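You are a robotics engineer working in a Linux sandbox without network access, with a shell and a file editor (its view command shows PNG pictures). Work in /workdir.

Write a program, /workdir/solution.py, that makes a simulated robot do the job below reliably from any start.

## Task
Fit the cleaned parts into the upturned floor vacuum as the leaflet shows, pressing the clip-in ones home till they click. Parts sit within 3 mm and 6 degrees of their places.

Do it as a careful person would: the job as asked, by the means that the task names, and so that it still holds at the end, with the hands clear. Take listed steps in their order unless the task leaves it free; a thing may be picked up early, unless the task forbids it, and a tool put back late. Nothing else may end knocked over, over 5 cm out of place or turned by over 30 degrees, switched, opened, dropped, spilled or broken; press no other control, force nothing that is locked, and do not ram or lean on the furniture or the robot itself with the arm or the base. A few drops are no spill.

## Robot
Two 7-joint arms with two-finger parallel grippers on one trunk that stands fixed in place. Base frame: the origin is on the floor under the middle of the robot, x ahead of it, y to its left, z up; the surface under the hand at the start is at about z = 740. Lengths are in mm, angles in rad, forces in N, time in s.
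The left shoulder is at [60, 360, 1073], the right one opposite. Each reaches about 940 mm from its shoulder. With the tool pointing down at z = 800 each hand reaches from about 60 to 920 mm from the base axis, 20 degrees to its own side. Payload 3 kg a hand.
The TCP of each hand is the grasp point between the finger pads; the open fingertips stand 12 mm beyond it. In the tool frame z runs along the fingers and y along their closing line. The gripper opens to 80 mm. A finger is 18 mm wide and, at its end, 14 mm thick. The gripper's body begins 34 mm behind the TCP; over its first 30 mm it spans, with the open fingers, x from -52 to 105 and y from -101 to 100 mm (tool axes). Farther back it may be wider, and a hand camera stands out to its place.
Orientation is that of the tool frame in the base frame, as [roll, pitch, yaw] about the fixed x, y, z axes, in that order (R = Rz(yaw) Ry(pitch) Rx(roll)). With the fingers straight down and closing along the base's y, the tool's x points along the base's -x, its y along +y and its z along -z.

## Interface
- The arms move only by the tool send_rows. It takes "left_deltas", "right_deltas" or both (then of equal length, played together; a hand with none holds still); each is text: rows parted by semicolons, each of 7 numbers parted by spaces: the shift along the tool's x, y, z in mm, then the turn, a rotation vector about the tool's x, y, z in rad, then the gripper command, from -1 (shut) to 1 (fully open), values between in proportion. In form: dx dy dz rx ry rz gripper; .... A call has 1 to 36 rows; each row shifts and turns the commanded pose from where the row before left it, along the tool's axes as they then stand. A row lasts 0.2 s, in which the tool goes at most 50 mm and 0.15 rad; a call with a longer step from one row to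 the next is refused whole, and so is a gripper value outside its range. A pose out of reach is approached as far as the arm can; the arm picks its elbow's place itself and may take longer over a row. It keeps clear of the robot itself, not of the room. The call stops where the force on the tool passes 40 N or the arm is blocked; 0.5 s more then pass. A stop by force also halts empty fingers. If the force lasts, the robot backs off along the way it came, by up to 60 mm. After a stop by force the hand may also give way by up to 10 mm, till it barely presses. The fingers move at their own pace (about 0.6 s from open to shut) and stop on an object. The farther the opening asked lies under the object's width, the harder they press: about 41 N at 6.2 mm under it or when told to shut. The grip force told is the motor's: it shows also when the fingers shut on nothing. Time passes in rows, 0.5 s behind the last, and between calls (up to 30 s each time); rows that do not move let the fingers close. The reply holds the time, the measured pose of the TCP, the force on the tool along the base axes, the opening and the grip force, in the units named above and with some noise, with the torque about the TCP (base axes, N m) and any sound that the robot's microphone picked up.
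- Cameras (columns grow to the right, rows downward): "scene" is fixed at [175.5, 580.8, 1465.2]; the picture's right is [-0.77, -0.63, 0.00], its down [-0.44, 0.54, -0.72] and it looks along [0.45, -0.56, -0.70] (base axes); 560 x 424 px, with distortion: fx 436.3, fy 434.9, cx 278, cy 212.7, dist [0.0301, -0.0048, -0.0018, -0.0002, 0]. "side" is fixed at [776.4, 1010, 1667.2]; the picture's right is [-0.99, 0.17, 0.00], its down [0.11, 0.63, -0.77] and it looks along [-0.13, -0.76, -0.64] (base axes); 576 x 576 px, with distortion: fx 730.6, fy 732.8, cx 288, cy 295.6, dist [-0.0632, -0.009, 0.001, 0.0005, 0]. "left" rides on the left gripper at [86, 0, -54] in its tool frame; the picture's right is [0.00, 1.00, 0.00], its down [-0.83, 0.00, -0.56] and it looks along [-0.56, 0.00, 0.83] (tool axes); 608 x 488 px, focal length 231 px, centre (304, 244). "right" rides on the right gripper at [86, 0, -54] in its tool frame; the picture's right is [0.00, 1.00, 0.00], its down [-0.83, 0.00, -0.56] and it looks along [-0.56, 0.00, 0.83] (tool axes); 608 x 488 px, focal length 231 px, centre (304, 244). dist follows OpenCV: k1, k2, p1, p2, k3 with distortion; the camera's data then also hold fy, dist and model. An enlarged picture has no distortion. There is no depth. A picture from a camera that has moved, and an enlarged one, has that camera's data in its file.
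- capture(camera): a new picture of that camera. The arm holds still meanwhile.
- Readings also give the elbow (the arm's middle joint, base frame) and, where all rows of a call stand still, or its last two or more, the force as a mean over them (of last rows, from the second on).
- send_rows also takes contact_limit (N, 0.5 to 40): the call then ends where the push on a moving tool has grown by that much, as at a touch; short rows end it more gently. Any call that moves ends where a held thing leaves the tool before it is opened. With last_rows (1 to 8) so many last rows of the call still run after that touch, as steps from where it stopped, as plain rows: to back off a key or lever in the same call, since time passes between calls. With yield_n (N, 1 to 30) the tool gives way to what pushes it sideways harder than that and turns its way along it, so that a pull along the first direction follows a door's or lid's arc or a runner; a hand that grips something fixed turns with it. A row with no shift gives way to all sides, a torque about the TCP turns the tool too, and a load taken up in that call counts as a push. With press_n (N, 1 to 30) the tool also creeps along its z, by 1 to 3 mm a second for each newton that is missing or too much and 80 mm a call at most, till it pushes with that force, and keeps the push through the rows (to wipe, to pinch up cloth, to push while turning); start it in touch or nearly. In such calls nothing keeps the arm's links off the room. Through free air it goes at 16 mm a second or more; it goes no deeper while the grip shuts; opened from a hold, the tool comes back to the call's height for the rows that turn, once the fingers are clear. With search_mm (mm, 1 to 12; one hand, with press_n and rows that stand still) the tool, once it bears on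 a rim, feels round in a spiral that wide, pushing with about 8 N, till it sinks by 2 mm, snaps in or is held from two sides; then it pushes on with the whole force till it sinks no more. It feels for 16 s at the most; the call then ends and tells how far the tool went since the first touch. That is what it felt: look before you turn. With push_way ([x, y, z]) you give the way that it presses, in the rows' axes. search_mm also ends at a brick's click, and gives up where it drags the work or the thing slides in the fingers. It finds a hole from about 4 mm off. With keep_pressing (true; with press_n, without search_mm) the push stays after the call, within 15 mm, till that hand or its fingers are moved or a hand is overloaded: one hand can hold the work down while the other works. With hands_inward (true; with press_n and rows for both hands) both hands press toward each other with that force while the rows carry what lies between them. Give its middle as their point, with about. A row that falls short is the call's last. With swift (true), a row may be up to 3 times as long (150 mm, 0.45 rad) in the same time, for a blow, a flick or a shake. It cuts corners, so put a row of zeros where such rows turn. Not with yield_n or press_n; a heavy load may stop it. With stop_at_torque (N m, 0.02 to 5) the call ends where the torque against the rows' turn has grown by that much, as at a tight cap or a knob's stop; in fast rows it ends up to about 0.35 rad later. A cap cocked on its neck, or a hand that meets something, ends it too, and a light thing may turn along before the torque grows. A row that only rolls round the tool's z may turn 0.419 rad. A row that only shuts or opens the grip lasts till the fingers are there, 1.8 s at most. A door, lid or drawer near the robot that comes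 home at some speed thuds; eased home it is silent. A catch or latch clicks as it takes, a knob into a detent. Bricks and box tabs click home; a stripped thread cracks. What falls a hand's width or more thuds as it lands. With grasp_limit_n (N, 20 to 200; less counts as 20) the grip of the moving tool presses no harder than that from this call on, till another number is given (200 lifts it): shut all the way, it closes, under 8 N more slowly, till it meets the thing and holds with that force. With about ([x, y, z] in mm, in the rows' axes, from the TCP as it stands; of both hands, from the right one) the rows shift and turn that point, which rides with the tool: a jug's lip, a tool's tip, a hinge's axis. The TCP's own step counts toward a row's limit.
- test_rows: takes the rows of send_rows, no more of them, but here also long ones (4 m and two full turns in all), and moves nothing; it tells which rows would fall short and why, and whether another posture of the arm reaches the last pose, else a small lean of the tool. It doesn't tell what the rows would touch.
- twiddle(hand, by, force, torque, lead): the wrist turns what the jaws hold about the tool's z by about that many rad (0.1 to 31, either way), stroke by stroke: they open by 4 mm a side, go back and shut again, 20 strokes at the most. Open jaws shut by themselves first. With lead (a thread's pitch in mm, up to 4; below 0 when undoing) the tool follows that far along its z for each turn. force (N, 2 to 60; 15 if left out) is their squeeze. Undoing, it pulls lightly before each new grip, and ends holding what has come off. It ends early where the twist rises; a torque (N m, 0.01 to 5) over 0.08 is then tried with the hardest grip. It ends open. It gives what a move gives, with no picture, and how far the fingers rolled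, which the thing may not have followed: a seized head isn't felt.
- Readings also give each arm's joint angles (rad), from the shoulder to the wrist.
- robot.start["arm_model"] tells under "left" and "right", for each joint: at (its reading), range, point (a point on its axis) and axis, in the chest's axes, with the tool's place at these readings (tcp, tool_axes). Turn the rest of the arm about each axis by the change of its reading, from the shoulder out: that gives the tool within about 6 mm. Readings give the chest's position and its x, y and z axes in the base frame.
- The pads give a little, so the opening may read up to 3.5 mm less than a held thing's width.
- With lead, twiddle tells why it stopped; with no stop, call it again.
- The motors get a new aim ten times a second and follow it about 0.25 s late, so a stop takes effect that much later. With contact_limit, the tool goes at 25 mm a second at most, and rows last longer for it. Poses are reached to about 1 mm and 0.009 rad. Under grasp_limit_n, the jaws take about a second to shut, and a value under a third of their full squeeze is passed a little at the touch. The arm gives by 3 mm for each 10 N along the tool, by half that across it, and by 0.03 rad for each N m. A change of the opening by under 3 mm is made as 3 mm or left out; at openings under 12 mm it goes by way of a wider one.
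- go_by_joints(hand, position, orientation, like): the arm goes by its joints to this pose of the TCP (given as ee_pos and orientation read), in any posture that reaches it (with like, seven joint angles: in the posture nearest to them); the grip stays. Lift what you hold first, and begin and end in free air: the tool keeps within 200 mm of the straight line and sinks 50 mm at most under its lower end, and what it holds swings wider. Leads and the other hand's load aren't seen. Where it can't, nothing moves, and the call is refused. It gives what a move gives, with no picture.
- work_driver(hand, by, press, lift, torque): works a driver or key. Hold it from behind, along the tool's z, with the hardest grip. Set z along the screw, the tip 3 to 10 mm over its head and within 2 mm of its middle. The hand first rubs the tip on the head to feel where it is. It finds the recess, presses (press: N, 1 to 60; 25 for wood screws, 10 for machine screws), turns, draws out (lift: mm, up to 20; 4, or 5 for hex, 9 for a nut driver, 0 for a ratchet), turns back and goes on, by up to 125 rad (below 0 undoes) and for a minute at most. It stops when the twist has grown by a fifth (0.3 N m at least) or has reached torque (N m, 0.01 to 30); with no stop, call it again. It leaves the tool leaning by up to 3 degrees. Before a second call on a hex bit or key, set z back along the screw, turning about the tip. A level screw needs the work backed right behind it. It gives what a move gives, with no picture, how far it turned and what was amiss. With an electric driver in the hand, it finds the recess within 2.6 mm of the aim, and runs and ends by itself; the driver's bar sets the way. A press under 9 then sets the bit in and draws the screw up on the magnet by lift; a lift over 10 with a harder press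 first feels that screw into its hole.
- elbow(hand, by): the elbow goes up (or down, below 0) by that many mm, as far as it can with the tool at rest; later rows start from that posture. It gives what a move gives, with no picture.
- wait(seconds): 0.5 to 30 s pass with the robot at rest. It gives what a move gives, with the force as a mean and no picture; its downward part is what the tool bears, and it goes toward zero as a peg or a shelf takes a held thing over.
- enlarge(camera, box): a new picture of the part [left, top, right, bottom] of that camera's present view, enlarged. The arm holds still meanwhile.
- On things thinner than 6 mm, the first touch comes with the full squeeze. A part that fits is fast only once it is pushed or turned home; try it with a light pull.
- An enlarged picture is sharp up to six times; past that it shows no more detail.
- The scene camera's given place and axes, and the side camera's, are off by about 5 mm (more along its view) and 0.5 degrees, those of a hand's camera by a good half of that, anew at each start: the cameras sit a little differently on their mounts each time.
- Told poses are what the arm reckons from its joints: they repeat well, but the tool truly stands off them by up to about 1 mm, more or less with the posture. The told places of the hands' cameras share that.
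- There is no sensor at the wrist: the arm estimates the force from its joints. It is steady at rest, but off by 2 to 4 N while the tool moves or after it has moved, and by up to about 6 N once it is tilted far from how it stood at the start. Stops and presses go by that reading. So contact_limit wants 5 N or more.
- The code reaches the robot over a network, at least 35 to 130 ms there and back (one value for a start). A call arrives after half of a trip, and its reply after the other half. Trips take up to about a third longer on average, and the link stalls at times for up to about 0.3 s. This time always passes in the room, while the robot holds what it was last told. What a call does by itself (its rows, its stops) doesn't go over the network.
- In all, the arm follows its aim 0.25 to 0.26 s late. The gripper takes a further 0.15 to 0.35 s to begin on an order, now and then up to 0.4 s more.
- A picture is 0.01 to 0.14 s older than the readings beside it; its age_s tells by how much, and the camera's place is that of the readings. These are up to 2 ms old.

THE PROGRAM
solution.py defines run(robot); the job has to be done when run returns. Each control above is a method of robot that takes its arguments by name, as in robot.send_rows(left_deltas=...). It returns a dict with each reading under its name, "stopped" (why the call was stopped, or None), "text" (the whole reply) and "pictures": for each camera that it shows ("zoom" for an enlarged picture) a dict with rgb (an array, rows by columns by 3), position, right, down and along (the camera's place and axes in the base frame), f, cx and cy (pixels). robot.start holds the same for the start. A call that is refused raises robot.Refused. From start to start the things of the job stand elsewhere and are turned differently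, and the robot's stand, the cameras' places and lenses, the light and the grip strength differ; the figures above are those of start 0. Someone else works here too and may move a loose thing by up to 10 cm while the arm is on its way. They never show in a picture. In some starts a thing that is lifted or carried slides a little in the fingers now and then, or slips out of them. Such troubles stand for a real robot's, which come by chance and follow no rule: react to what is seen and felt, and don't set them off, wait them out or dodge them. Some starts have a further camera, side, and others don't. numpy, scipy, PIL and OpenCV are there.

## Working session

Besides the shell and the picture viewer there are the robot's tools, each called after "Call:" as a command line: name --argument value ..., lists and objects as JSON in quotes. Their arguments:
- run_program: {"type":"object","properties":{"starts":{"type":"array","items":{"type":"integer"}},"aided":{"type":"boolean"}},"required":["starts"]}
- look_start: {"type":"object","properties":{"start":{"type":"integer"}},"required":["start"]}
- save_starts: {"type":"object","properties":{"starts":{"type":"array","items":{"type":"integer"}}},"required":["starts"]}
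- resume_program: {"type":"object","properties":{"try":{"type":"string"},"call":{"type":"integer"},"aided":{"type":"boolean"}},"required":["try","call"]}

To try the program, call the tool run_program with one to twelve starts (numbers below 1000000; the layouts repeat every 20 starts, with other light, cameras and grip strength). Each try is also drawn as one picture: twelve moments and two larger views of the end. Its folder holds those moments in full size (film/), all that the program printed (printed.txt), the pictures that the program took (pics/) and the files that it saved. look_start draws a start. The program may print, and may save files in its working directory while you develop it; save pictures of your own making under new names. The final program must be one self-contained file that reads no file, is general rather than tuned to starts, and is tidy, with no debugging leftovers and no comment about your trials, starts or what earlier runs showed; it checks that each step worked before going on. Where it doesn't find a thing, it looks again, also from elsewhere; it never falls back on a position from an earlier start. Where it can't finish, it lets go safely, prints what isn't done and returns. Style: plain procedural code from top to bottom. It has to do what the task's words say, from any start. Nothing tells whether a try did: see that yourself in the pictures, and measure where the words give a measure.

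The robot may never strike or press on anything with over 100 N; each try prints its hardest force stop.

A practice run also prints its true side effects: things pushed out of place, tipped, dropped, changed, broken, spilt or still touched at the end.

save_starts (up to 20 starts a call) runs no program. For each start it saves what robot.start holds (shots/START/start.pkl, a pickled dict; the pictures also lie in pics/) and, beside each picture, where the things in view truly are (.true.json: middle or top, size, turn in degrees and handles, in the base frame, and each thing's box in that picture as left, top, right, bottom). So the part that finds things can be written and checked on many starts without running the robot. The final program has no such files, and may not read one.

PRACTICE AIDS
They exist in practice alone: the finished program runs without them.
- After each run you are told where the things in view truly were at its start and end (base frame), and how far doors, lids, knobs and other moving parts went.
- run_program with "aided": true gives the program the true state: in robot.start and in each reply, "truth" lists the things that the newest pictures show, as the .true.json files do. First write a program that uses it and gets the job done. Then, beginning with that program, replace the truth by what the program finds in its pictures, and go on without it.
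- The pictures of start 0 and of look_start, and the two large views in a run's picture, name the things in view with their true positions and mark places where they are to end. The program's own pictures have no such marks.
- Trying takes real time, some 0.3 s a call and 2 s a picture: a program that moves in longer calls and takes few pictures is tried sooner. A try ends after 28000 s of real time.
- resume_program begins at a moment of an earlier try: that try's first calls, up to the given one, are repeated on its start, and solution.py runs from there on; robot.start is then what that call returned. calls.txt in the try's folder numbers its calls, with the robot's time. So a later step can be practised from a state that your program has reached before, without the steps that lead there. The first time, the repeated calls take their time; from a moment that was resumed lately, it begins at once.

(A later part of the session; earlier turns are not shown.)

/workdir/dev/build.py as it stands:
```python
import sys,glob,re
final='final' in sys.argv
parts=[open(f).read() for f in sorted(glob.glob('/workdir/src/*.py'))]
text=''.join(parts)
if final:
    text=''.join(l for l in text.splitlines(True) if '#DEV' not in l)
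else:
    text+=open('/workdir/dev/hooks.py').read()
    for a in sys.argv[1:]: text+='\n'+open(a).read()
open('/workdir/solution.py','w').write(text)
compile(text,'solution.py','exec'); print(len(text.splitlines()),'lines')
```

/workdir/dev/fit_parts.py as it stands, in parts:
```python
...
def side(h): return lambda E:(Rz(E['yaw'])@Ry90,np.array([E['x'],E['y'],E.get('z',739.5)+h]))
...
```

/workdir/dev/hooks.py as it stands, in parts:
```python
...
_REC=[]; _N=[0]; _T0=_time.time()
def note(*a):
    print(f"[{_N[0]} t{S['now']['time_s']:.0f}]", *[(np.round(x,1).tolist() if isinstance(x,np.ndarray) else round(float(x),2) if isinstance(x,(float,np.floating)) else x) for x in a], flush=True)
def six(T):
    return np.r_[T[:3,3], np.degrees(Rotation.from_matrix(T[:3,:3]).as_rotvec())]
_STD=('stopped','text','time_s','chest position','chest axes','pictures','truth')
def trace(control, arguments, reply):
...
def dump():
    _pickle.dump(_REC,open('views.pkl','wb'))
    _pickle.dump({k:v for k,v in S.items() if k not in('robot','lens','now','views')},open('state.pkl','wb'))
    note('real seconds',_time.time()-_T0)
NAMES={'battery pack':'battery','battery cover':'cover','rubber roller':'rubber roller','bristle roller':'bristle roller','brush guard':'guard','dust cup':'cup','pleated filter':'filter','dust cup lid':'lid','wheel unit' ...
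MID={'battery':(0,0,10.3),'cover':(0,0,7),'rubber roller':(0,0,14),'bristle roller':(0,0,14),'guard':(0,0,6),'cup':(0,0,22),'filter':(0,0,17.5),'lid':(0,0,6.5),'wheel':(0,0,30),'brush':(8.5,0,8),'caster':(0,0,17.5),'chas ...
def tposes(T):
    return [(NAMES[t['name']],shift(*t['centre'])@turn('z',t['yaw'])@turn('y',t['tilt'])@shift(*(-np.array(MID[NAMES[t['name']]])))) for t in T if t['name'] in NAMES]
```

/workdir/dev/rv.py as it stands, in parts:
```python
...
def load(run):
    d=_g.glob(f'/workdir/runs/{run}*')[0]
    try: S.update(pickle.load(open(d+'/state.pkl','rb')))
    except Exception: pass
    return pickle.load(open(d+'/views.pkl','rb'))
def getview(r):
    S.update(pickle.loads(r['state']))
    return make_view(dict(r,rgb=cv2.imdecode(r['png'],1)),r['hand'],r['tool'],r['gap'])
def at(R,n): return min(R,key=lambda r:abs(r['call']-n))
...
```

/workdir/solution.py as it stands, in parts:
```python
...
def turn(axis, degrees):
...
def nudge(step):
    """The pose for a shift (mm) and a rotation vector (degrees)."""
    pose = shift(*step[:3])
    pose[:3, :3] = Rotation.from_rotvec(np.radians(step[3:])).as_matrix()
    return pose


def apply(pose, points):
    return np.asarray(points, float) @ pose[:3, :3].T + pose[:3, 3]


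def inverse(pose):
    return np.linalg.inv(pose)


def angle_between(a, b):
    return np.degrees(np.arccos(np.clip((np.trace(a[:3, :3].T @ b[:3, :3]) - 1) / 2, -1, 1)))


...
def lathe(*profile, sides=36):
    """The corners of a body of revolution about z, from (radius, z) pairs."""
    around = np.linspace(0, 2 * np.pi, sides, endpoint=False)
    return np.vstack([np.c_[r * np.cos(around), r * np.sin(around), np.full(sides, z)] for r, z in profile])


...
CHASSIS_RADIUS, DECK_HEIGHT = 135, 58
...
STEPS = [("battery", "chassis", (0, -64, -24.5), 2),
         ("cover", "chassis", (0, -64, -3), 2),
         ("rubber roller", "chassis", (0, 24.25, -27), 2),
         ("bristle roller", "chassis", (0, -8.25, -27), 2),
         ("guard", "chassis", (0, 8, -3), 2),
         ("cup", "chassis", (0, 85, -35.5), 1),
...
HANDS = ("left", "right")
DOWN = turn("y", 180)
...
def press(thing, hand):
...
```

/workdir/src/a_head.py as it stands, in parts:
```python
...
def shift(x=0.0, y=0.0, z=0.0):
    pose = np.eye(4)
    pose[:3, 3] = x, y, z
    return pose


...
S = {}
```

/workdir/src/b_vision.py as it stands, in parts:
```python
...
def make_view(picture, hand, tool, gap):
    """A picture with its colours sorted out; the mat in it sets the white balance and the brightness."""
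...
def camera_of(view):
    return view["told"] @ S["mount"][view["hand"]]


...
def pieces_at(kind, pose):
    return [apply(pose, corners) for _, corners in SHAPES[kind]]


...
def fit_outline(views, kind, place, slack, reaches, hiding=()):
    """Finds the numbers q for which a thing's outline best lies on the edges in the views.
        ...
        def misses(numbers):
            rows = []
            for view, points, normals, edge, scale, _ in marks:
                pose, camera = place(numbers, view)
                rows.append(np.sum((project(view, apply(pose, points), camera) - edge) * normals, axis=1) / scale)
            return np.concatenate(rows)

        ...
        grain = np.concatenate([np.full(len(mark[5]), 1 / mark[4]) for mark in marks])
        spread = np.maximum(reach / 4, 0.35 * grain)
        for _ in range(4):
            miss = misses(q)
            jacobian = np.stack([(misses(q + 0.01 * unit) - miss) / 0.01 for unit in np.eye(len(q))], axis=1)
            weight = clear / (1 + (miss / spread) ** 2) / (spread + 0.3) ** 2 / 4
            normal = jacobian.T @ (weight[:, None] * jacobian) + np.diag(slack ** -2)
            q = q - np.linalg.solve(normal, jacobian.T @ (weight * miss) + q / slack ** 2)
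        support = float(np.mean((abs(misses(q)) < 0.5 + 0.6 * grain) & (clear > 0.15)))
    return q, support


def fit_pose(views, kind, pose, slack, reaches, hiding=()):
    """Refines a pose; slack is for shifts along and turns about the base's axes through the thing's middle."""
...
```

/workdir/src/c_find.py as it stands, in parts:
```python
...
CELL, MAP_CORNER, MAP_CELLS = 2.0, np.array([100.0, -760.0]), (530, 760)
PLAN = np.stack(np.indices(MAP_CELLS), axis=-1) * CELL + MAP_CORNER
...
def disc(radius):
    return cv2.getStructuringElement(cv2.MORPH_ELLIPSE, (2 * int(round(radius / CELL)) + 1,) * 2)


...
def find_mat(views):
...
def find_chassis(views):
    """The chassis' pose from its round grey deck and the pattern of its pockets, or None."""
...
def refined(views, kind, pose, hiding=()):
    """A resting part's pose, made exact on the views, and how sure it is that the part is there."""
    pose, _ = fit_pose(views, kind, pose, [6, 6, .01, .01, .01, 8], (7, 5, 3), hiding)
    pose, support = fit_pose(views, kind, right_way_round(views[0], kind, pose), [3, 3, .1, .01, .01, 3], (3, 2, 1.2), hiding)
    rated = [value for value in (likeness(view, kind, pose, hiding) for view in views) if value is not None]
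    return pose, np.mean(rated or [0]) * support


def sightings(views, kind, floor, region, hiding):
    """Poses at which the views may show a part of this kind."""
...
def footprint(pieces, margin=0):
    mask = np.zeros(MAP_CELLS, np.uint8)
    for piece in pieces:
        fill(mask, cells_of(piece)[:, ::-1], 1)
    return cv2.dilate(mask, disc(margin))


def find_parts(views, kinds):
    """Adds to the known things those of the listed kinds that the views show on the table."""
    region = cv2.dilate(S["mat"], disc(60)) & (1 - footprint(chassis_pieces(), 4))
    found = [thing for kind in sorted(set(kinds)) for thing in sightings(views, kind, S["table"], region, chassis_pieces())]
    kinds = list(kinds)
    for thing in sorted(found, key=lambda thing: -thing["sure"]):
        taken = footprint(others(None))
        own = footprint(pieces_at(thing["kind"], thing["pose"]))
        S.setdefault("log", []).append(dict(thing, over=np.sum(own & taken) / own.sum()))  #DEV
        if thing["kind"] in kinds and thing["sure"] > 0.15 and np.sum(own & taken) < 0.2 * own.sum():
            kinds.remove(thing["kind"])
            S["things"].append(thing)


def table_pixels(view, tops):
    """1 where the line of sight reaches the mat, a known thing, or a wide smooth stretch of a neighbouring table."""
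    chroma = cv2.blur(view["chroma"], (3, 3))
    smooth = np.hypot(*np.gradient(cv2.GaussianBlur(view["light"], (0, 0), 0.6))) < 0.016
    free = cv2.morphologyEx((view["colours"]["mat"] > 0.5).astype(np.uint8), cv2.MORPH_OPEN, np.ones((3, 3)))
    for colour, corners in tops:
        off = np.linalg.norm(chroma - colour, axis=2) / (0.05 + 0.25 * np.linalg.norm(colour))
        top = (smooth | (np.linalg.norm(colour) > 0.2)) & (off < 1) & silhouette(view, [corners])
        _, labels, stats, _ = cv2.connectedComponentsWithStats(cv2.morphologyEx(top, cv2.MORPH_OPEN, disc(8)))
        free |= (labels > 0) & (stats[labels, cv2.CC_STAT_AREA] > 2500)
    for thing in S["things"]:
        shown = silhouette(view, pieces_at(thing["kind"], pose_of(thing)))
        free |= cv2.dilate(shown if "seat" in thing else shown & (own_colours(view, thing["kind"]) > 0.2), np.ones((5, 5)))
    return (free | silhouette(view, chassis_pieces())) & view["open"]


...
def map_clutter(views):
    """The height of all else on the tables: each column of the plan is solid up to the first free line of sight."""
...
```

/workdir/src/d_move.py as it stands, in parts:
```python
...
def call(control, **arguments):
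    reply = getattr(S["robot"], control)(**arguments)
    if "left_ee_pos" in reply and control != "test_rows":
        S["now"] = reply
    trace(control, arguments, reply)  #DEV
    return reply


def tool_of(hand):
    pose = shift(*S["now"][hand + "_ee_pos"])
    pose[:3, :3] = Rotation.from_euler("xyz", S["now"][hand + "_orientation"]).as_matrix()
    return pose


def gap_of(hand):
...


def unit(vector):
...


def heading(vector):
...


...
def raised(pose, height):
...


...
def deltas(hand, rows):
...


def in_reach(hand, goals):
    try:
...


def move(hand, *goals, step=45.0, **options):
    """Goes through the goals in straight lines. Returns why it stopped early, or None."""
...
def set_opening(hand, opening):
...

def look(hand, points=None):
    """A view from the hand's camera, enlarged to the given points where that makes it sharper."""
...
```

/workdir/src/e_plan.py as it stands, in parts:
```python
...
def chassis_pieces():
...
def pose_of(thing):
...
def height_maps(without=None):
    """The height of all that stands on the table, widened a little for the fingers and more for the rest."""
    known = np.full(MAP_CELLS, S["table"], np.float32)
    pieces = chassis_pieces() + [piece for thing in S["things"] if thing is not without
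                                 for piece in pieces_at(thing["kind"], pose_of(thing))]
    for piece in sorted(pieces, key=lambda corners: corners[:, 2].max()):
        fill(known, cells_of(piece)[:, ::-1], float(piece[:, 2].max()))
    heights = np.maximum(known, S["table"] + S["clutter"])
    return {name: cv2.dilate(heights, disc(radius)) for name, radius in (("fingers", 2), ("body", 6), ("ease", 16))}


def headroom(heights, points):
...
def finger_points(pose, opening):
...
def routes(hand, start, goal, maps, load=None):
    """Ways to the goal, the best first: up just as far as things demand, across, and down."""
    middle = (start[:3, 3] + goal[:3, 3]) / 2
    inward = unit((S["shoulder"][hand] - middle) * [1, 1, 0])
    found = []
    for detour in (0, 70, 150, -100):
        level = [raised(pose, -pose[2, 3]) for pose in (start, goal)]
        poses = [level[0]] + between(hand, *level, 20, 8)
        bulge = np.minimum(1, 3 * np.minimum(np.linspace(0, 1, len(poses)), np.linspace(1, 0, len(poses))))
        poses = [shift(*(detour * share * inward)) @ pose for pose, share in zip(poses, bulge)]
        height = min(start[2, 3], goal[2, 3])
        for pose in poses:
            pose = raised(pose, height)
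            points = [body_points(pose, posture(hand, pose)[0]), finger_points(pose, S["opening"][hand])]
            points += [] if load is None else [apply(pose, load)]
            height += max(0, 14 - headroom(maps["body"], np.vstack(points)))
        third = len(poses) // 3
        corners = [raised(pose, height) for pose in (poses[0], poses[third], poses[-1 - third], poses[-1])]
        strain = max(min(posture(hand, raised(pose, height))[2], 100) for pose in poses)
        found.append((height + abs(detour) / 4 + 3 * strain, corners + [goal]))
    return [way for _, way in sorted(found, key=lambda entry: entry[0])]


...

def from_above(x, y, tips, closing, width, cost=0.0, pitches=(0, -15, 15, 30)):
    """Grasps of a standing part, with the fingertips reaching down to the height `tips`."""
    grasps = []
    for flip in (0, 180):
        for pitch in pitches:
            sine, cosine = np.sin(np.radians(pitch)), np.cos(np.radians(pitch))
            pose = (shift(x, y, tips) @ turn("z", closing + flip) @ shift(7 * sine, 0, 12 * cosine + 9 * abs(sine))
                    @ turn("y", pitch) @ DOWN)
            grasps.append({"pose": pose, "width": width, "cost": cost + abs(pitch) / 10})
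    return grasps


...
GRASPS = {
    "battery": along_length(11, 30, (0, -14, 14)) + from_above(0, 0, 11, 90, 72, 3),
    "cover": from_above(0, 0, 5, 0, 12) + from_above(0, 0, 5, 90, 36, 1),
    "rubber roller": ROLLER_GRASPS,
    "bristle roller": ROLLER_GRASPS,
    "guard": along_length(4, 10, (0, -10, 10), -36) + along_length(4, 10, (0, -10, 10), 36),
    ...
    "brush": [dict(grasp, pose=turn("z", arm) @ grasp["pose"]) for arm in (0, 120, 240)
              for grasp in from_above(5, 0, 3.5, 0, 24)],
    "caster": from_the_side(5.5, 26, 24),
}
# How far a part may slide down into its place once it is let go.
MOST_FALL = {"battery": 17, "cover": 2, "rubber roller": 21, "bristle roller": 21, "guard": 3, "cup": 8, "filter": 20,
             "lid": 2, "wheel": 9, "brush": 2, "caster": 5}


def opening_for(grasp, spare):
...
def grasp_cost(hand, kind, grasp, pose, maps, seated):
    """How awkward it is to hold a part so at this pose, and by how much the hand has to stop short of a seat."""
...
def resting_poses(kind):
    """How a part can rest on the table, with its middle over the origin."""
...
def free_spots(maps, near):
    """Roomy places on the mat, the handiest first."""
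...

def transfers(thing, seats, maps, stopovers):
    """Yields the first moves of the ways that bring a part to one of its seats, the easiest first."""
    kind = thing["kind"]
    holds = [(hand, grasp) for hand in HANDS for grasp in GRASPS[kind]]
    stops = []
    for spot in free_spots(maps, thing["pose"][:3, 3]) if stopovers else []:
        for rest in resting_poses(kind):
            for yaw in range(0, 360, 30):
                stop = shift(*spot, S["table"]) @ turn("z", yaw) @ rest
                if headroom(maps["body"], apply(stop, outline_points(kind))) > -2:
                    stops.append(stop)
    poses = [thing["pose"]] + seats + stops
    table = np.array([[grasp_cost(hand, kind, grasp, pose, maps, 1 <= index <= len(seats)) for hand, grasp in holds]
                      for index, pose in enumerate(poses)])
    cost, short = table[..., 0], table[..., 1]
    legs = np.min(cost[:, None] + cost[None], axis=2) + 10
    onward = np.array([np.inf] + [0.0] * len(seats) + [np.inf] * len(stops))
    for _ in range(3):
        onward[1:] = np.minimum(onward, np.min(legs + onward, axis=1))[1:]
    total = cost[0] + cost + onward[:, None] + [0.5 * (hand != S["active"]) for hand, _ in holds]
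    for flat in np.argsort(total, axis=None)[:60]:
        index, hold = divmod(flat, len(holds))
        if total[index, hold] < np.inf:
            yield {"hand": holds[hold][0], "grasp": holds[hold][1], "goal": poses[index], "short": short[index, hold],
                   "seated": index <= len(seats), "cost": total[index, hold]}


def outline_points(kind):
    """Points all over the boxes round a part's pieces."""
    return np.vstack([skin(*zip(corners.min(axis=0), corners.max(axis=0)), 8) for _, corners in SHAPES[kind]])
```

```bash
cd /workdir && ls -la runs/010_start0 runs/011_start20 | head -40; ls runs/010_start0/film runs/010_start0/pics | head -30; du -sh runs/010_start0; df -h /workdir | tail -1
```

```text
runs/010_start0:
total 44320
drwxr-xr-x  4 agent agent     4096 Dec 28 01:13 .
drwxr-xr-x 22 agent agent     4096 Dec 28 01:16 ..
-rw-r--r--  1 agent agent    11169 Jan  1  1970 calls.txt
drwxr-xr-x  2 agent agent     4096 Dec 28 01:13 film
-rw-r--r--  1 agent agent  1260291 Jan  1  1970 film.png
drwxr-xr-x  2 agent agent    12288 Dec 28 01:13 pics
-rw-r--r--  1 agent agent    86342 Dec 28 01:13 printed.txt
-rw-r--r--  1 agent agent    44459 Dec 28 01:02 solution.py
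-rw-r--r--  1 agent agent  2021934 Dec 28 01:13 state.pkl
-rw-r--r--  1 agent agent 41924151 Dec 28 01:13 views.pkl

runs/011_start20:
total 6252
drwxr-xr-x  4 agent agent    4096 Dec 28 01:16 .
drwxr-xr-x 22 agent agent    4096 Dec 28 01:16 ..
-rw-r--r--  1 agent agent     761 Jan  1  1970 calls.txt
drwxr-xr-x  2 agent agent    4096 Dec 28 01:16 film
-rw-r--r--  1 agent agent 1288394 Jan  1  1970 film.png
drwxr-xr-x  2 agent agent    4096 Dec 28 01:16 pics
-rw-r--r--  1 agent agent      28 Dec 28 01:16 printed.txt
-rw-r--r--  1 agent agent   44450 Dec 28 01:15 solution.py
-rw-r--r--  1 agent agent    2947 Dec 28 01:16 state.pkl
-rw-r--r--  1 agent agent 5036040 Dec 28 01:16 views.pkl
runs/010_start0/film:
00_0s.png
01_32s.png
02_68s.png
03_93s.png
04_118s.png
05_173s.png
06_221s.png
07_310s.png
08_382s.png
09_481s.png
10_673s.png
11_745s.png

runs/010_start0/pics:
000_left.json
000_left.png
000_right.json
000_right.png
000_scene.json
000_scene.png
000_side.json
000_side.png
006_zoom.json
006_zoom.png
009_zoom.json
009_zoom.png
013_zoom.json
013_zoom.png
016_zoom.json
88M	runs/010_start0
/dev/vda        252G  2.0G   80G   3% /
```

```bash
cd /workdir && python3 - <<'E'
import re
s=open('src/b_vision.py').read()
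s=s.replace("""    Returns q and the share of the visible outline that has found an edge.\"\"\"""","""    Returns q and the support: the share of the outline that has found an edge, overall and where it pins q least.\"\"\"""")
s=s.replace("""        support = float(np.mean((abs(misses(q)) < 0.5 + 0.6 * grain) & (clear > 0.15)))
""","""        found = (abs(misses(q)) < 0.5 + 0.6 * grain) & (clear > 0.15)
        got, wanted = (rows.T @ rows + np.diag(4 * slack ** -2) for rows in (jacobian[found], jacobian))
        S['parts_of_support'] = found.mean(), np.linalg.eigvals(np.linalg.solve(wanted, got)).real.min()  #DEV
        support = float(np.sqrt(found.mean() * np.linalg.eigvals(np.linalg.solve(wanted, got)).real.min()))
""")
open('src/b_vision.py','w').write(s)
E
cat > tmp/t7.py <<'E'
exec(open('/workdir/dev/rv.py').read())
R=load('010_start0')
import re
for l in open('/workdir/runs/010_start0/printed.txt'):
    m=re.match(r'\[(\d+) t\d+\] last look ([a-z ]+) \[',l)
    if not m: continue
    r=at(R,int(m[1])); v=getview(r); kind=m[2]
    th=min((t for t in S['things'] if t['kind']==kind and 'seat' not in t),key=lambda t:np.linalg.norm(t['pose'][:3,3]-r['tool'][:3,3]))
    p,sure=refined([v],kind,th['pose']); a=S['parts_of_support']
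    out=[]
    for d in ((15,0),(30,0),(-25,0),(0,15),(0,-30),(20,20),(60,0)):
        way=th['pose'][:3,:3]@[d[0],d[1],0] if th['pose'][2,2]>0.5 else th['pose'][:3,:3]@[0,d[1],d[0]]
        p2,s2=refined([v],kind,shift(*way)@th['pose']); 
        out.append('ok' if np.linalg.norm(p2[:3,3]-p[:3,3])<2 else f"{s2:.2f}({S['parts_of_support'][0]:.1f},{S['parts_of_support'][1]:.1f})")
    print(f"{kind:15s} {sure:.2f} ({a[0]:.2f},{a[1]:.2f})",' '.join(out))
E
python3 tmp/t7.py; python3 tmp/t4.py 20 38 22 39 | grep -v -E "chassis found|leaflet|secs"
```

```text
battery         0.79 (0.90,0.82) 0.27(0.7,0.2) 0.22(0.7,0.2) 0.18(0.6,0.1) 0.01(0.3,0.1) -0.02(0.1,0.0) -0.00(0.1,0.0) 0.10(0.4,0.2)
cover           0.81 (0.83,0.80) 0.10(0.7,0.0) 0.08(0.7,0.0) 0.05(0.6,0.0) 0.01(0.2,0.0) -0.01(0.1,0.0) -0.00(0.0,0.0) 0.04(0.5,0.0)
rubber roller   0.93 (1.00,0.97) 0.49(0.9,0.3) 0.02(0.6,0.0) 0.13(0.8,0.0) -0.00(0.0,0.0) -0.00(0.0,0.0) -0.00(0.0,0.0) 0.02(0.6,0.0)
bristle roller  0.62 (0.70,0.63) 0.14(0.4,0.1) 0.24(0.4,0.2) 0.19(0.4,0.2) -0.01(0.1,0.0) -0.00(0.0,0.0) -0.00(0.0,0.0) 0.22(0.4,0.2)
guard           0.79 (0.86,0.84) 0.01(0.4,0.0) 0.07(0.4,0.1) 0.02(0.5,0.0) 0.01(0.4,0.0) 0.01(0.2,0.0) -0.00(0.0,0.0) 0.31(0.7,0.5)
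cup             0.79 (0.90,0.92) 0.03(0.6,0.0) 0.03(0.6,0.0) 0.03(0.6,0.0) 0.00(0.1,0.0) -0.01(0.1,0.0) 0.00(0.0,0.0) 0.03(0.5,0.0)
filter          0.64 (0.96,0.92) -0.00(0.3,0.0) -0.01(0.2,0.0) -0.00(0.1,0.0) 0.04(0.4,0.0) 0.03(0.2,0.0) -0.00(0.0,0.0) 0.00(0.0,0.0)
lid             0.91 (0.91,0.91) 0.07(0.7,0.0) 0.07(0.7,0.0) 0.13(0.8,0.0) 0.01(0.2,0.0) 0.00(0.1,0.0) 0.00(0.0,0.0) 0.11(0.7,0.0)
wheel           0.41 (0.76,0.43) ok -0.00(0.5,0.2) 0.00(0.1,0.1) 0.01(0.3,0.0) 0.01(0.2,0.0) 0.01(0.4,0.1) -0.03(0.2,0.2)
wheel           0.36 (0.92,0.77) 0.00(0.1,0.0) -0.00(0.0,0.0) -0.00(0.0,0.0) 0.29(0.8,0.6) 0.05(0.6,0.0) -0.00(0.0,0.0) 0.00(0.0,0.0)
wheel           0.84 (0.88,0.90) 0.06(0.3,0.1) 0.00(0.1,0.0) -0.01(0.3,0.1) 0.04(0.4,0.0) 0.02(0.4,0.0) 0.00(0.3,0.1) -0.00(0.1,0.0)
wheel           0.46 (0.73,0.38) ok -0.00(0.0,0.0) 0.00(0.1,0.0) 0.02(0.3,0.0) 0.01(0.3,0.0) -0.00(0.1,0.1) -0.02(0.2,0.1)
wheel           0.41 (0.96,0.88) 0.00(0.1,0.0) -0.00(0.0,0.0) -0.00(0.0,0.0) 0.06(0.7,0.0) 0.08(0.6,0.0) -0.00(0.0,0.0) 0.00(0.0,0.0)
caster          0.54 (0.73,0.47) 0.01(0.2,0.1) -0.00(0.0,0.0) -0.01(0.1,0.1) 0.00(0.1,0.0) 0.00(0.0,0.0) -0.00(0.0,0.0) 0.00(0.0,0.0)
brush           0.95 (1.00,0.99) 0.05(0.1,0.0) 0.00(0.0,0.0) -0.00(0.0,0.0) 0.00(0.0,0.0) -0.00(0.1,0.0) -0.00(0.0,0.0) 0.00(0.0,0.0)
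brush           0.89 (0.97,0.90) 0.04(0.1,0.0) 0.00(0.0,0.0) -0.00(0.0,0.0) 0.00(0.0,0.0) -0.00(0.0,0.0) -0.00(0.0,0.0) 0.00(0.0,0.0)
20 chassis err [-0.1 -2.4  2.3 -0.   0.  -0.5]
   13 cup:0.81(1,0) cove:0.80(0,180) lid:0.75(1,180) batt:0.74(0,180) whee:0.67(1,0) whee:0.65(0,1) rubb:0.62(1,180) bris:0.57(1,180) cast:0.51(0,2) guar:0.46(0,180) brus:0.25(0,121) filt:0.21(1,0) brus:0.18(1,120)
   false: whee:0.31/1.0 whee:0.20/1.0 cove:0.19/0.8 lid:0.19/1.0 cove:0.14/0.8
38 chassis err [ 2.  -2.5 -2.4 -0.  -0.  -0.1]
   12 whee:0.77(1,0) cup:0.66(1,0) cove:0.65(1,0) bris:0.64(0,180) rubb:0.59(0,180) lid:0.55(1,0) whee:0.51(1,0) batt:0.47(2,0) filt:0.41(1,179) cast:0.41(1,2) guar:0.39(0,180) brus:0.20(1,120)
   false: whee:0.24/1.0 cove:0.18/0.8 cup:0.16/1.0 lid:0.14/1.0
22 chassis err [ 0.7 -1.7 -0.3 -0.   0.  -0.1]
   13 cove:0.85(0,180) lid:0.83(1,0) whee:0.82(0,42) cup:0.74(1,0) bris:0.71(0,180) rubb:0.69(1,180) whee:0.63(1,180) cast:0.62(1,0) brus:0.60(1,0) filt:0.57(1,0) guar:0.47(1,180) brus:0.39(1,120) batt:0.26(1,180)
   false: lid:0.20/1.0 cup:0.16/1.0 whee:0.14/0.6 cove:0.14/0.6
39 chassis err [ 0.8 -2.8  7.  -0.  -0.  -0.3]
   13 whee:0.84(1,0) cove:0.73(1,180) whee:0.68(1,0) filt:0.66(2,0) bris:0.60(1,180) lid:0.60(1,179) rubb:0.56(0,180) cup:0.56(2,1) cast:0.47(1,3) guar:0.46(0,180) batt:0.46(1,0) brus:0.25(2,121) brus:0.20(1,120)
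   false: whee:0.20/1.0 lid:0.18/1.0 whee:0.16/1.0 cove:0.12/0.8
```

```bash
cd /workdir && python3 - <<'E'
s=open('src/b_vision.py').read()
s=s.replace("""        S['parts_of_support'] = found.mean(), np.linalg.eigvals(np.linalg.solve(wanted, got)).real.min()  #DEV
""","")
open('src/b_vision.py','w').write(s)

s=open('src/c_find.py').read()
a=s.index('def find_parts(views, kinds):'); b=s.index('def table_pixels')
s=s[:a]+s[b:]
open('src/c_find.py','w').write(s)

s=open('src/d_move.py').read()
s=s.replace('''        S["now"] = reply
''','''        S["now"] = reply
        S["snaps"] += any(sound in str(reply.get("heard")) for sound in ("snap", "click"))
''')
open('src/d_move.py','w').write(s)

s=open('src/e_plan.py').read()
s=s.replace('''    return {name: cv2.dilate(heights, disc(radius)) for name, radius in (("fingers", 2), ("body", 6), ("ease", 16))}
''','''    maps = {name: cv2.dilate(heights, disc(radius)) for name, radius in (("fingers", 2), ("body", 6), ("ease", 16))}
    return dict(maps, travel=np.maximum(maps["body"], S["table"] + 45))
''')
s=s.replace('''headroom(maps["body"], np.vstack(points)))''','''headroom(maps["travel"], np.vstack(points)))''')
s=s.replace('''def from_above(x, y, tips, closing, width, cost=0.0, pitches=(0, -15, 15, 30)):''','''def from_above(x, y, tips, closing, width, cost=0.0, pitches=(0, -15, 15, 30)):''')
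s=s.replace('''from_above(5, 0, 3.5, 0, 24)''','''from_above(6.5, 0, 3.5, 0, 24)''')
s=s.replace('''# How far a part may slide down into its place once it is let go.
MOST_FALL = {"battery": 17, "cover": 2, "rubber roller": 21, "bristle roller": 21, "guard": 3, "cup": 8, "filter": 20,
             "lid": 2, "wheel": 9, "brush": 2, "caster": 5}
''','''# Where the fingertips press on a part: the height of its top, and the ways and widths of the opening.
PRESSES = {kind: [press for closing in closings for press in from_above(0, 0, top, closing, width, 0, (0,))]
           for kind, top, closings, width in (
               ("battery", 20.6, (0, 90), 0), ("cover", 14, (0, 90), 0), ("rubber roller", 26.3, (0, 90), 0),
               ("bristle roller", 26.3, (0, 90), 0), ("guard", 12, (0,), 58), ("cup", 44, (0,), 36), ("filter", 35.5, (0, 90), 0),
               ("lid", 12, (0, 90), 0), ("wheel", 59.7, (0, 90), 0), ("brush", 16, (0, 60, 120), 0), ("caster", 35, (0, 60, 120), 0))}
# How far above its seat a part begins to enter it, and how far it may slide down once it is let go.
ENTRY = {"battery": 21.5, "cover": 3, "rubber roller": 24, "bristle roller": 24, "guard": 3, "cup": 35.5, "filter": 41.6,
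         "lid": 4, "wheel": 34, "brush": 8, "caster": 13}
MOST_FALL = {"battery": 17, "cover": 2, "rubber roller": 20, "bristle roller": 20, "guard": 1.5, "cup": 8, "filter": 20,
             "lid": 2, "wheel": 9, "brush": 2, "caster": 5}
CLIP_IN = ("cover", "guard", "lid", "wheel", "brush", "caster")
''')
a=s.index('def transfers('); b=s.index('def outline_points')
s=s[:a]+'''def transfers(thing, seats, stopovers):
    """The first moves of the ways that bring a part to one of the seats or, with no seats, to a free spot."""
    kind, maps = thing["kind"], height_maps(thing)
    holds = [(hand, grasp) for hand in HANDS for grasp in GRASPS[kind]]
    stops = []
    for spot in free_spots(maps if seats else height_maps(), thing["pose"][:3, 3]) if stopovers else []:
        for rest in resting_poses(kind):
            for yaw in range(0, 360, 30):
                stop = shift(*spot, S["table"]) @ turn("z", yaw) @ rest
                if headroom(maps["body"], apply(stop, outline_points(kind))) > -2:
                    stops.append(stop)
    poses = [thing["pose"]] + seats + stops
    table = np.array([[grasp_cost(hand, kind, grasp, pose, maps, 1 <= index <= len(seats)) for hand, grasp in holds]
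                      for index, pose in enumerate(poses)])
    cost = table[..., 0]
    legs = np.min(cost[:, None] + cost[None], axis=2) + 10
    onward = np.array([np.inf] + [0.0] * len(seats) + [np.inf if seats else 0.0] * len(stops))
    for _ in range(3):
        onward[1:] = np.minimum(onward, np.min(legs + onward, axis=1))[1:]
    bias = [0.5 * (hand != S["active"]) + 4 * S["failed"].count((hand, id(grasp))) for hand, grasp in holds]
    total = cost[0] + cost + onward[:, None] + bias
    return [{"thing": thing, "hand": holds[hold][0], "grasp": holds[hold][1], "goal": poses[index],
             "seated": index <= len(seats), "cost": total[index, hold]}
            for index, hold in zip(*np.unravel_index(np.argsort(total, axis=None)[:30], total.shape))
            if total[index, hold] < np.inf]


'''+s[b:]
open('src/e_plan.py','w').write(s)
E
cat > src/f_job.py <<'E'


# ---------------------------------------------------------------- getting about and looking round

STATIONS = ((330, 420), (320, 180), (500, 270), (630, 110), (650, 380), (480, 540))
SIDE = {"left": 1, "right": -1}
TOUCH = 8


def way_to(hand, before, goal, maps, load=None):
    """The poses `before`, continued by the best route to the goal that the arm can follow; or None."""
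    start = before[-1] if before else tool_of(hand)
    return next((before + way for way in routes(hand, start, goal, maps, load) if in_reach(hand, before + way)), None)


def travel(hand, goal, maps=None, load=None):
    """Takes the hand to a pose over the things on the table. Returns whether it got there."""
    way = way_to(hand, [], goal, maps or height_maps(), load)
    return bool(way) and not move(hand, *way) and np.linalg.norm(tool_of(hand)[:3, 3] - goal[:3, 3]) < 25


def park(hand):
    goal = shift(*(S["shoulder"][hand] + [270, SIDE[hand] * 200, 50])) @ DOWN
    if not travel(hand, goal):
        move(hand, raised(tool_of(hand), max(0, goal[2, 3] - tool_of(hand)[2, 3])))
        try:
            call("go_by_joints", hand=hand, position=list(goal[:3, 3]),
                 orientation=list(Rotation.from_matrix(goal[:3, :3]).as_euler("xyz")), like=S["home"][hand])
        except S["robot"].Refused:
            print(f"The {hand} arm can't go back to its side.")


def use(hand):
    if S["active"] != hand:
        park(S["active"])
    S["active"] = hand


def both_hands():
    return sorted(HANDS, key=lambda hand: hand != S["active"])


def viewpoint(hand, target, distance, yaw, slant):
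    """The tool's pose at which its camera looks at a point from the given distance, slant degrees off the vertical."""
    camera = shift(*target) @ turn("z", yaw) @ turn("y", -slant) @ shift(z=distance) @ turn("x", 180) @ turn("z", -90)
    return camera @ inverse(S["lens"][hand]["on_tool"])


def go_above(hand, x, y):
    use(hand)
    return travel(hand, viewpoint(hand, (x, y, S["table"] + 400), 0, 0, 10 + (x - 300) / 18))


def calibrate(hand):
    """Finds how the camera truly sits on the hand, from views of the chassis from several sides."""
    use(hand)
    centre, views = S["chassis"][:3, 3], []
    azimuth = heading(centre - S["shoulder"][hand])
    for swing, slant, distance in ((0, 48, 300), (-55, 36, 320), (0, 16, 310), (55, 36, 320)):
        if travel(hand, viewpoint(hand, centre, distance, azimuth + swing, slant)):
            views.append(look(hand, apply(S["chassis"], lathe((CHASSIS_RADIUS + 8, 0)))))
    chassis, mount = S["chassis"], S["mount"][hand]
    q, support = fit_outline(views, "chassis", lambda q, view: (chassis @ nudge(q[:6]), view["told"] @ mount @ nudge(q[6:])),
                             [8, 8, 5, .2, .2, 4, 3, 3, 3, .4, .4, .4], (7, 5, 3, 2, 1.2, 1))
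    note("calibrated", hand, len(views), q, support, six(chassis @ nudge(q[:6])))  #DEV
    if support > 0.6 and len(views) > 1:
        S["chassis"], S["mount"][hand] = chassis @ nudge(q[:6]), mount @ nudge(q[6:])
        S["table"] = S["chassis"][2, 3] - DECK_HEIGHT
        S["calibrated"].add(hand)


def look_closer(thing):
    """Checks a doubtful sighting on an enlarged picture from above it."""
    x, y = thing["pose"][:2, 3]
    hand = "left" if y > 0 else "right"
    if go_above(hand, np.clip(x - 100, 320, 660), np.clip(y, -500, 500)):
        view = look(hand, np.vstack(pieces_at(thing["kind"], thing["pose"])))
        thing["pose"], thing["sure"] = refined([view], thing["kind"], thing["pose"], chassis_pieces())
        note("closer", thing["kind"], thing["pose"][:3, 3], thing["sure"])  #DEV


def missing_kinds():
    kinds = [step[0] for step in STEPS]
    for thing in S["things"]:
        kinds.remove(thing["kind"])
    return kinds


def find_parts(views):
    """Adds to the known things the missing ones that the views show on the table."""
    region = cv2.dilate(S["mat"], disc(100)) & (1 - footprint(chassis_pieces(), 4))
    found = [thing for kind in sorted(set(missing_kinds()))
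             for thing in sightings(views, kind, S["table"], region, chassis_pieces())]
    for thing in sorted(found, key=lambda thing: -thing["sure"]):
        own = footprint(pieces_at(thing["kind"], thing["pose"]))
        if thing["kind"] in missing_kinds() and np.sum(own & footprint(others(None))) < 0.2 * own.sum():
            if 0.03 < thing["sure"] < 0.25:
                look_closer(thing)
            if thing["sure"] > 0.18:
                S["things"].append(thing)


def survey():
    """Looks over the whole table and finds the chassis, the loose parts and all that is in the way."""
    S["clutter"] = np.full(MAP_CELLS, 300, np.float32)
    S["things"] = [thing for thing in S["things"] if "seat" in thing]
    aside = np.array([0, -35, 35])[[S["surveys"] % 3, -S["surveys"] % 3]]
    S["surveys"] += 1
    views = [look(hand) for hand in both_hands() for x, y in STATIONS + aside if go_above(hand, x, SIDE[hand] * y)]
    S["mat"] = find_mat(views)
    chassis = find_chassis(views)
    if chassis is None:
        return
    S["chassis"] = chassis
    for hand in both_hands():
        if hand not in S["calibrated"]:
            calibrate(hand)
    if len(S["calibrated"]) == len(HANDS):
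        find_parts(views)
        S["clutter"], S["stale"] = map_clutter(views), False
    note("survey", six(S["chassis"]), " ".join(f"{t['kind']}:{t['sure']:.2f}@{t['pose'][0, 3]:.0f},{t['pose'][1, 3]:.0f}" for t in S["things"] if "seat" not in t), "MISSING" * bool(missing_kinds()), missing_kinds())  #DEV


# ---------------------------------------------------------------- handling a part

def others(thing):
    return [piece for other in S["things"] if other is not thing for piece in pieces_at(other["kind"], pose_of(other))]


def apart(kind, a, b):
    """The farthest that any corner of a part lies apart between two poses."""
    return np.linalg.norm(np.vstack(pieces_at(kind, a)) - np.vstack(pieces_at(kind, b)), axis=1).max()


def look_at(hand, kind, pose):
    return look(hand, np.vstack(pieces_at(kind, pose)))


def in_hand(view, kind, held, reaches):
    """A held part's pose in the tool's frame as a view shows it; it can slide and turn between the pads."""
    q, support = fit_outline([view], kind, lambda q, view: (view["tool"] @ nudge(q) @ held, camera_of(view)),
                             [6, 0.4, 6, 0.5, 8, 0.5], reaches)
    return nudge(q) @ held, support


def holding(hand, grasp):
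    return max(grasp["width"] - 5, 0.8) < gap_of(hand) < grasp["width"] + 4


def let_go(hand, grasp):
    set_opening(hand, opening_for(grasp, 3))
    move(hand, raised(tool_of(hand), 70))


def pick(plan):
    """Takes hold of a part and lifts it. Returns how it sits in the hand, or None."""
    thing, hand, grasp = plan["thing"], plan["hand"], plan["grasp"]
    kind, expected = thing["kind"], thing["pose"]
    set_opening(hand, opening_for(grasp, 5))
    if not travel(hand, raised(expected @ grasp["pose"], 70)):
        return None
    pose, sure = refined([look_at(hand, kind, expected)], kind, expected, chassis_pieces())
    note("last look", kind, pose[:3, 3] - expected[:3, 3], angle_between(expected, pose), sure)  #DEV
    if sure < (0.12 if S["failed"] else 0.25):
        S["stale"] = True
        return None
    thing["pose"] = pose
    if apart(kind, pose, expected) > 6:
        return None
    tool = pose @ grasp["pose"]
    move(hand, raised(tool, 50))
    if not any(move(hand, raised(tool, height), contact_limit=TOUCH) for height in (20, 0)):
        set_opening(hand, 0)
        call("send_rows", **deltas(hand, [np.zeros(6)] * 2))
    if S["opening"][hand] == 0 and holding(hand, grasp):
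        off = inverse(tool) @ tool_of(hand)
        held = inverse(grasp["pose"] @ shift(off[0, 3], 0, off[2, 3]))
        view = look_at(hand, kind, pose)
        way = inverse(view["tool"])[:3, :3] @ unit(np.cross(view["tool"][:3, 1], [0, 0, 1]))
        q, support = fit_outline([view], kind, lambda q, view: (view["tool"] @ shift(*(q[0] * way)) @ held, camera_of(view)),
                                 [1.5], (4, 2.5, 1.5, 1))
        held = shift(*(q[0] * way)) @ held
        seen, again = in_hand(view, kind, held, (2, 1.2, 1))
        note("gripped", kind, gap_of(hand), six(off), "pushed", q, support, "bias", six(seen @ inverse(held)), again)  #DEV
        if support > 0.2 and not move(hand, raised(tool, 25), contact_limit=12):
            return {"held": held, "seen": seen}
    note("pick failed", gap_of(hand))  #DEV
    let_go(hand, grasp)
    S["stale"] = True
    return None


def follow_slide(hand, kind, hold):
    """Looks how the part sits in the fingers now, and takes it up in `hold` if it has slid."""
    view = look(hand, np.vstack(pieces_at(kind, tool_of(hand) @ hold["held"])) * 1.0)
    fits = [in_hand(view, kind, hold["seen"], reaches) for reaches in ((2, 1.2, 1), (7, 5, 3, 2, 1.2, 1))]
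    seen, support = fits[fits[1][1] > fits[0][1] + 0.08]
    note("held", kind, six(seen @ inverse(hold["seen"])), fits[0][1], fits[1][1], "apart", apart(kind, seen, hold["seen"]))  #DEV
    if support > 0.2 and apart(kind, seen, hold["seen"]) > 1.5:
        hold.update(held=seen @ inverse(hold["seen"]) @ hold["held"], seen=seen)
    return support > 0.2


def follow_chassis(hand, hiding):
    """Fits the chassis anew as this hand's camera sees it. Returns whether it is still in its place."""
    pose, support = fit_pose([look(hand)], "chassis", S["chassis"], [3, 3, 1, .2, .2, 1], (4, 3, 2, 1.2, 1), hiding)
    note("chassis", six(inverse(S["chassis"]) @ pose), support)  #DEV
    if support > 0.45:
        S["chassis"] = pose
    return support > 0.45


def feel_in(hand):
    """Lets a part that bears on a rim feel its way down into its place."""
    down = inverse(tool_of(hand))[:3, :3] @ [0, 0, -1]
    call("send_rows", **deltas(hand, [np.zeros(6)] * 8), press_n=9, search_mm=4, push_way=list(down))


def put(plan, hold, goal, seated):
    """Brings the held part down at a pose on the table or into a seat. Returns whether it is there."""
    thing, hand, kind = plan["thing"], plan["hand"], plan["thing"]["kind"]
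    entry, seat = ENTRY[kind] * seated, inverse(S["chassis"]) @ goal
    for _ in range(3):
        load = apply(hold["held"], outline_points(kind))
        if not travel(hand, raised(goal @ inverse(hold["held"]), entry + 24), height_maps(thing), load):
            return False
        if not holding(hand, plan["grasp"]) or not follow_slide(hand, kind, hold) and seated:
            return False
        if seated:
            if not follow_chassis(hand, others(thing) + pieces_at(kind, tool_of(hand) @ hold["held"])):
                S["stale"] = True
                return False
            goal = S["chassis"] @ seat
        tool = goal @ inverse(hold["held"])
        short = max(0, 1 - headroom(height_maps(thing)["fingers"], finger_points(tool, opening_for(plan["grasp"], 3)))) * seated
        if short > MOST_FALL[kind] + 2:
            return False
        move(hand, raised(tool, entry + 14))
        any(move(hand, raised(tool, height), contact_limit=TOUCH) for height in (entry + 4, short - 0.5))
        enough = min(short + 3, max(entry - 1, 2.2)) if seated else 5
        note("down", kind, "short", short, (tool_of(hand) @ hold["held"])[:3, 3] - goal[:3, 3], "enough", enough)  #DEV
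        if seated and holding(hand, plan["grasp"]) and tool_of(hand)[2, 3] - tool[2, 3] > enough:
            feel_in(hand)
            note("felt", kind, (tool_of(hand) @ hold["held"])[:3, 3] - goal[:3, 3])  #DEV
        if not holding(hand, plan["grasp"]):
            return False
        if tool_of(hand)[2, 3] - tool[2, 3] <= enough or S["snaps"]:
            thing.update({"seat": seat} if seated else {"pose": goal})
            return True
        move(hand, raised(tool_of(hand), 15), contact_limit=20)
    return False


def transfer(plan):
    """Picks a part up and puts it where the plan says, or else back. Returns whether the plan was met."""
    thing, hand = plan["thing"], plan["hand"]
    hold = pick(plan)
    if hold is None:
        return False
    S["snaps"] = 0
    done = put(plan, hold, plan["goal"], plan["seated"])
    if not done and not (holding(hand, plan["grasp"]) and put(plan, hold, thing["pose"], False)):
        note("LOST", thing["kind"], gap_of(hand), tool_of(hand)[:3, 3])  #DEV
        S["stale"] = True
        if holding(hand, plan["grasp"]):
            move(hand, raised(tool_of(hand), S["table"] - tool_of(hand)[2, 3]), contact_limit=TOUCH)
    let_go(hand, plan["grasp"])
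    return done


def press_home(thing, hand):
    """Feels whether a part lies in its seat and presses a clip-in one till it clicks. Returns whether it is home."""
    kind, maps = thing["kind"], height_maps(thing)
    presses = sorted(PRESSES[kind], key=lambda press: grasp_cost(hand, kind, press, pose_of(thing), maps, True)[0]
                     + angle_between(pose_of(thing) @ press["pose"], tool_of(hand)) / 90)
    set_opening(hand, presses[0]["width"])
    tool = next((tool for tool in (pose_of(thing) @ press["pose"] for press in presses) if travel(hand, raised(tool, 45))), None)
    if tool is None:
        return False
    move(hand, raised(tool, ENTRY[kind] + 5))
    if move(hand, raised(tool, 4), contact_limit=TOUCH):
        note("high touch", kind, tool_of(hand)[:3, 3] - tool[:3, 3])  #DEV
    for force in (12, 20, 30) if kind in CLIP_IN else (10,):
        call("send_rows", **deltas(hand, [np.zeros(6)] * 8), press_n=force)
        height = tool_of(hand)[2, 3] - tool[2, 3]
        note("pressed", kind, force, tool_of(hand)[:3, 3] - tool[:3, 3], S["snaps"])  #DEV
        if S["snaps"] or height > 4:
            break
    for step in (3, 8):
        if kind in CLIP_IN and not S["snaps"] and height <= 4:
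            move(hand, raised(tool_of(hand), -24), step=step)
            note("pushed", kind, step, tool_of(hand)[:3, 3] - tool[:3, 3], S["snaps"])  #DEV
    move(hand, raised(tool, 60))
    return height < 3 and (S["snaps"] > 0 or kind not in CLIP_IN)


# ---------------------------------------------------------------- the job

def seats_of(step):
    _, base, place, turns = step
    frame = S["chassis"] if base == "chassis" else next(pose_of(thing) for thing in S["things"] if thing["kind"] == base)
    return [frame @ shift(*place) @ turn("z", 360 * k / turns) for k in range(turns)]


def workable(plans):
    """The easiest of the plans that the arm can follow from end to end, or None."""
    for plan in sorted(plans, key=lambda plan: plan["cost"])[:12]:
        hand, thing, grip = plan["hand"], plan["thing"], plan["grasp"]["pose"]
        use(hand)
        way = way_to(hand, [], thing["pose"] @ grip, height_maps())
        if way and way_to(hand, way, plan["goal"] @ grip, height_maps(thing), apply(inverse(grip), outline_points(thing["kind"]))):
            return plan
        note("out of reach", hand, six(grip @ DOWN))  #DEV
    return None


def next_move(step):
    """The next move toward a step: straight to the seat, to a stopover for a new grasp, or a neighbour out of the way."""
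    loose = [thing for thing in S["things"] if "seat" not in thing]
    wanted = [thing for thing in loose if thing["kind"] == step[0]]
    plan = workable([plan for thing in wanted for plan in transfers(thing, seats_of(step), False) if plan["cost"] < 16])
    plan = plan or workable([plan for thing in wanted for plan in transfers(thing, seats_of(step), True)])
    for thing in wanted:
        for other in sorted(loose, key=lambda other: np.linalg.norm(other["pose"][:2, 3] - thing["pose"][:2, 3]))[1:3]:
            plan = plan or workable(transfers(other, [], True))
    return plan


def do_step(step):
    """Brings one part home, looking round again whenever things aren't as expected. Returns whether it is home."""
    S["failed"] = []
    for _ in range(12):
        if S["stale"]:
            survey()
        plan = None if S["stale"] else next_move(step)
        if plan is None:
            note("NO PLAN", step[0])  #DEV
            if S["surveys"] > 2: return False  #DEV
            S["stale"] = True
            continue
        note("=====", plan["thing"]["kind"], plan["hand"], six(plan["grasp"]["pose"] @ DOWN), plan["goal"][:3, 3], plan["seated"], plan["cost"])  #DEV
        if not transfer(plan):
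            S["failed"].append((plan["hand"], id(plan["grasp"])))
        elif plan["seated"]:
            if press_home(plan["thing"], plan["hand"]):
                return True
            note("NOT HOME", step[0])  #DEV
            return False
    return False


def set_up(robot):
    S.clear()
    S.update(robot=robot, now=robot.start, opening=dict.fromkeys(HANDS, 80.0), mount=dict.fromkeys(HANDS, np.eye(4)),
             balance={}, lens={}, shoulder={}, home={}, calibrated=set(), things=[], failed=[], snaps=0, surveys=0,
             stale=True, table=740.0, chassis=np.eye(4), clutter=np.full(MAP_CELLS, 300, np.float32), active="right")
    for hand in HANDS:
        joint = robot.start["arm_model"][hand]["point"][1]
        S["shoulder"][hand] = np.array(robot.start["chest position"]) + joint @ np.array(robot.start["chest axes"])
        S["home"][hand] = list(robot.start[hand + "_joint angles"])
        S["lens"][hand] = make_view(robot.start["pictures"][hand], hand, tool_of(hand), gap_of(hand))
        S["lens"][hand]["on_tool"] = inverse(tool_of(hand)) @ S["lens"][hand]["told"]
    use("left")


def run(robot):
    set_up(robot)
    done = 0
    while done < len(STEPS) and do_step(STEPS[done]):
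        done += 1
    park(S["active"])
    print("All parts are fitted." if done == len(STEPS) else "Not fitted: " + ", ".join(step[0] for step in STEPS[done:]))
E
cat >> dev/hooks.py <<'E'
_run=run
def run(robot):
    import builtins, traceback
    global _LOG
    try: _run(robot)
    except Exception: print(traceback.format_exc())
    finally: dump()
E
python3 - <<'E'
s=open('/workdir/dev/hooks.py').read()
s=s.replace("""def note(*a):
    print(f"[{_N[0]} t{S['now']['time_s']:.0f}]", *[(np.round(x,1).tolist() if isinstance(x,np.ndarray) else round(float(x),2) if isinstance(x,(float,np.floating)) else x) for x in a], flush=True)""",
"""_LOG=[]
def note(*a):
    line=' '.join(str(x) for x in [f"[{_N[0]} t{S['now']['time_s']:.0f}]", *[(str(np.round(x,1).tolist()).replace(' ','').replace('-0.0','0').replace('.0,',',') if isinstance(x,np.ndarray) else round(float(x),2) if isinstance(x,(float,np.floating)) else x) for x in a]])
    _LOG.append(line)
    if 'robot' not in S or not hasattr(S['robot'],'send_rows'): print(line)""")
s=s.replace("""    note('real seconds',_time.time()-_T0)""","""    note('real seconds',_time.time()-_T0)
    open('log.txt','w').write('\\n'.join(_LOG)+'\\n')
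    print('calls',_N[0],'t',round(S['now']['time_s']),'real',round(_time.time()-_T0),'surveys',S['surveys'],{k:sum(k in l for l in _LOG) for k in ('=====','LOST','pick failed','felt','pushed c','NO PLAN','NOT HOME','MISSING','out of reach','thud') if any(k in l for l in _LOG)})""")
open('/workdir/dev/hooks.py','w').write(s)
E
sed -i 's/def run(robot):\n    import/XX/' dev/hooks.py; python3 dev/build.py && python3 -m pyflakes solution.py 2>/dev/null | head
```

```text
1360 lines
```

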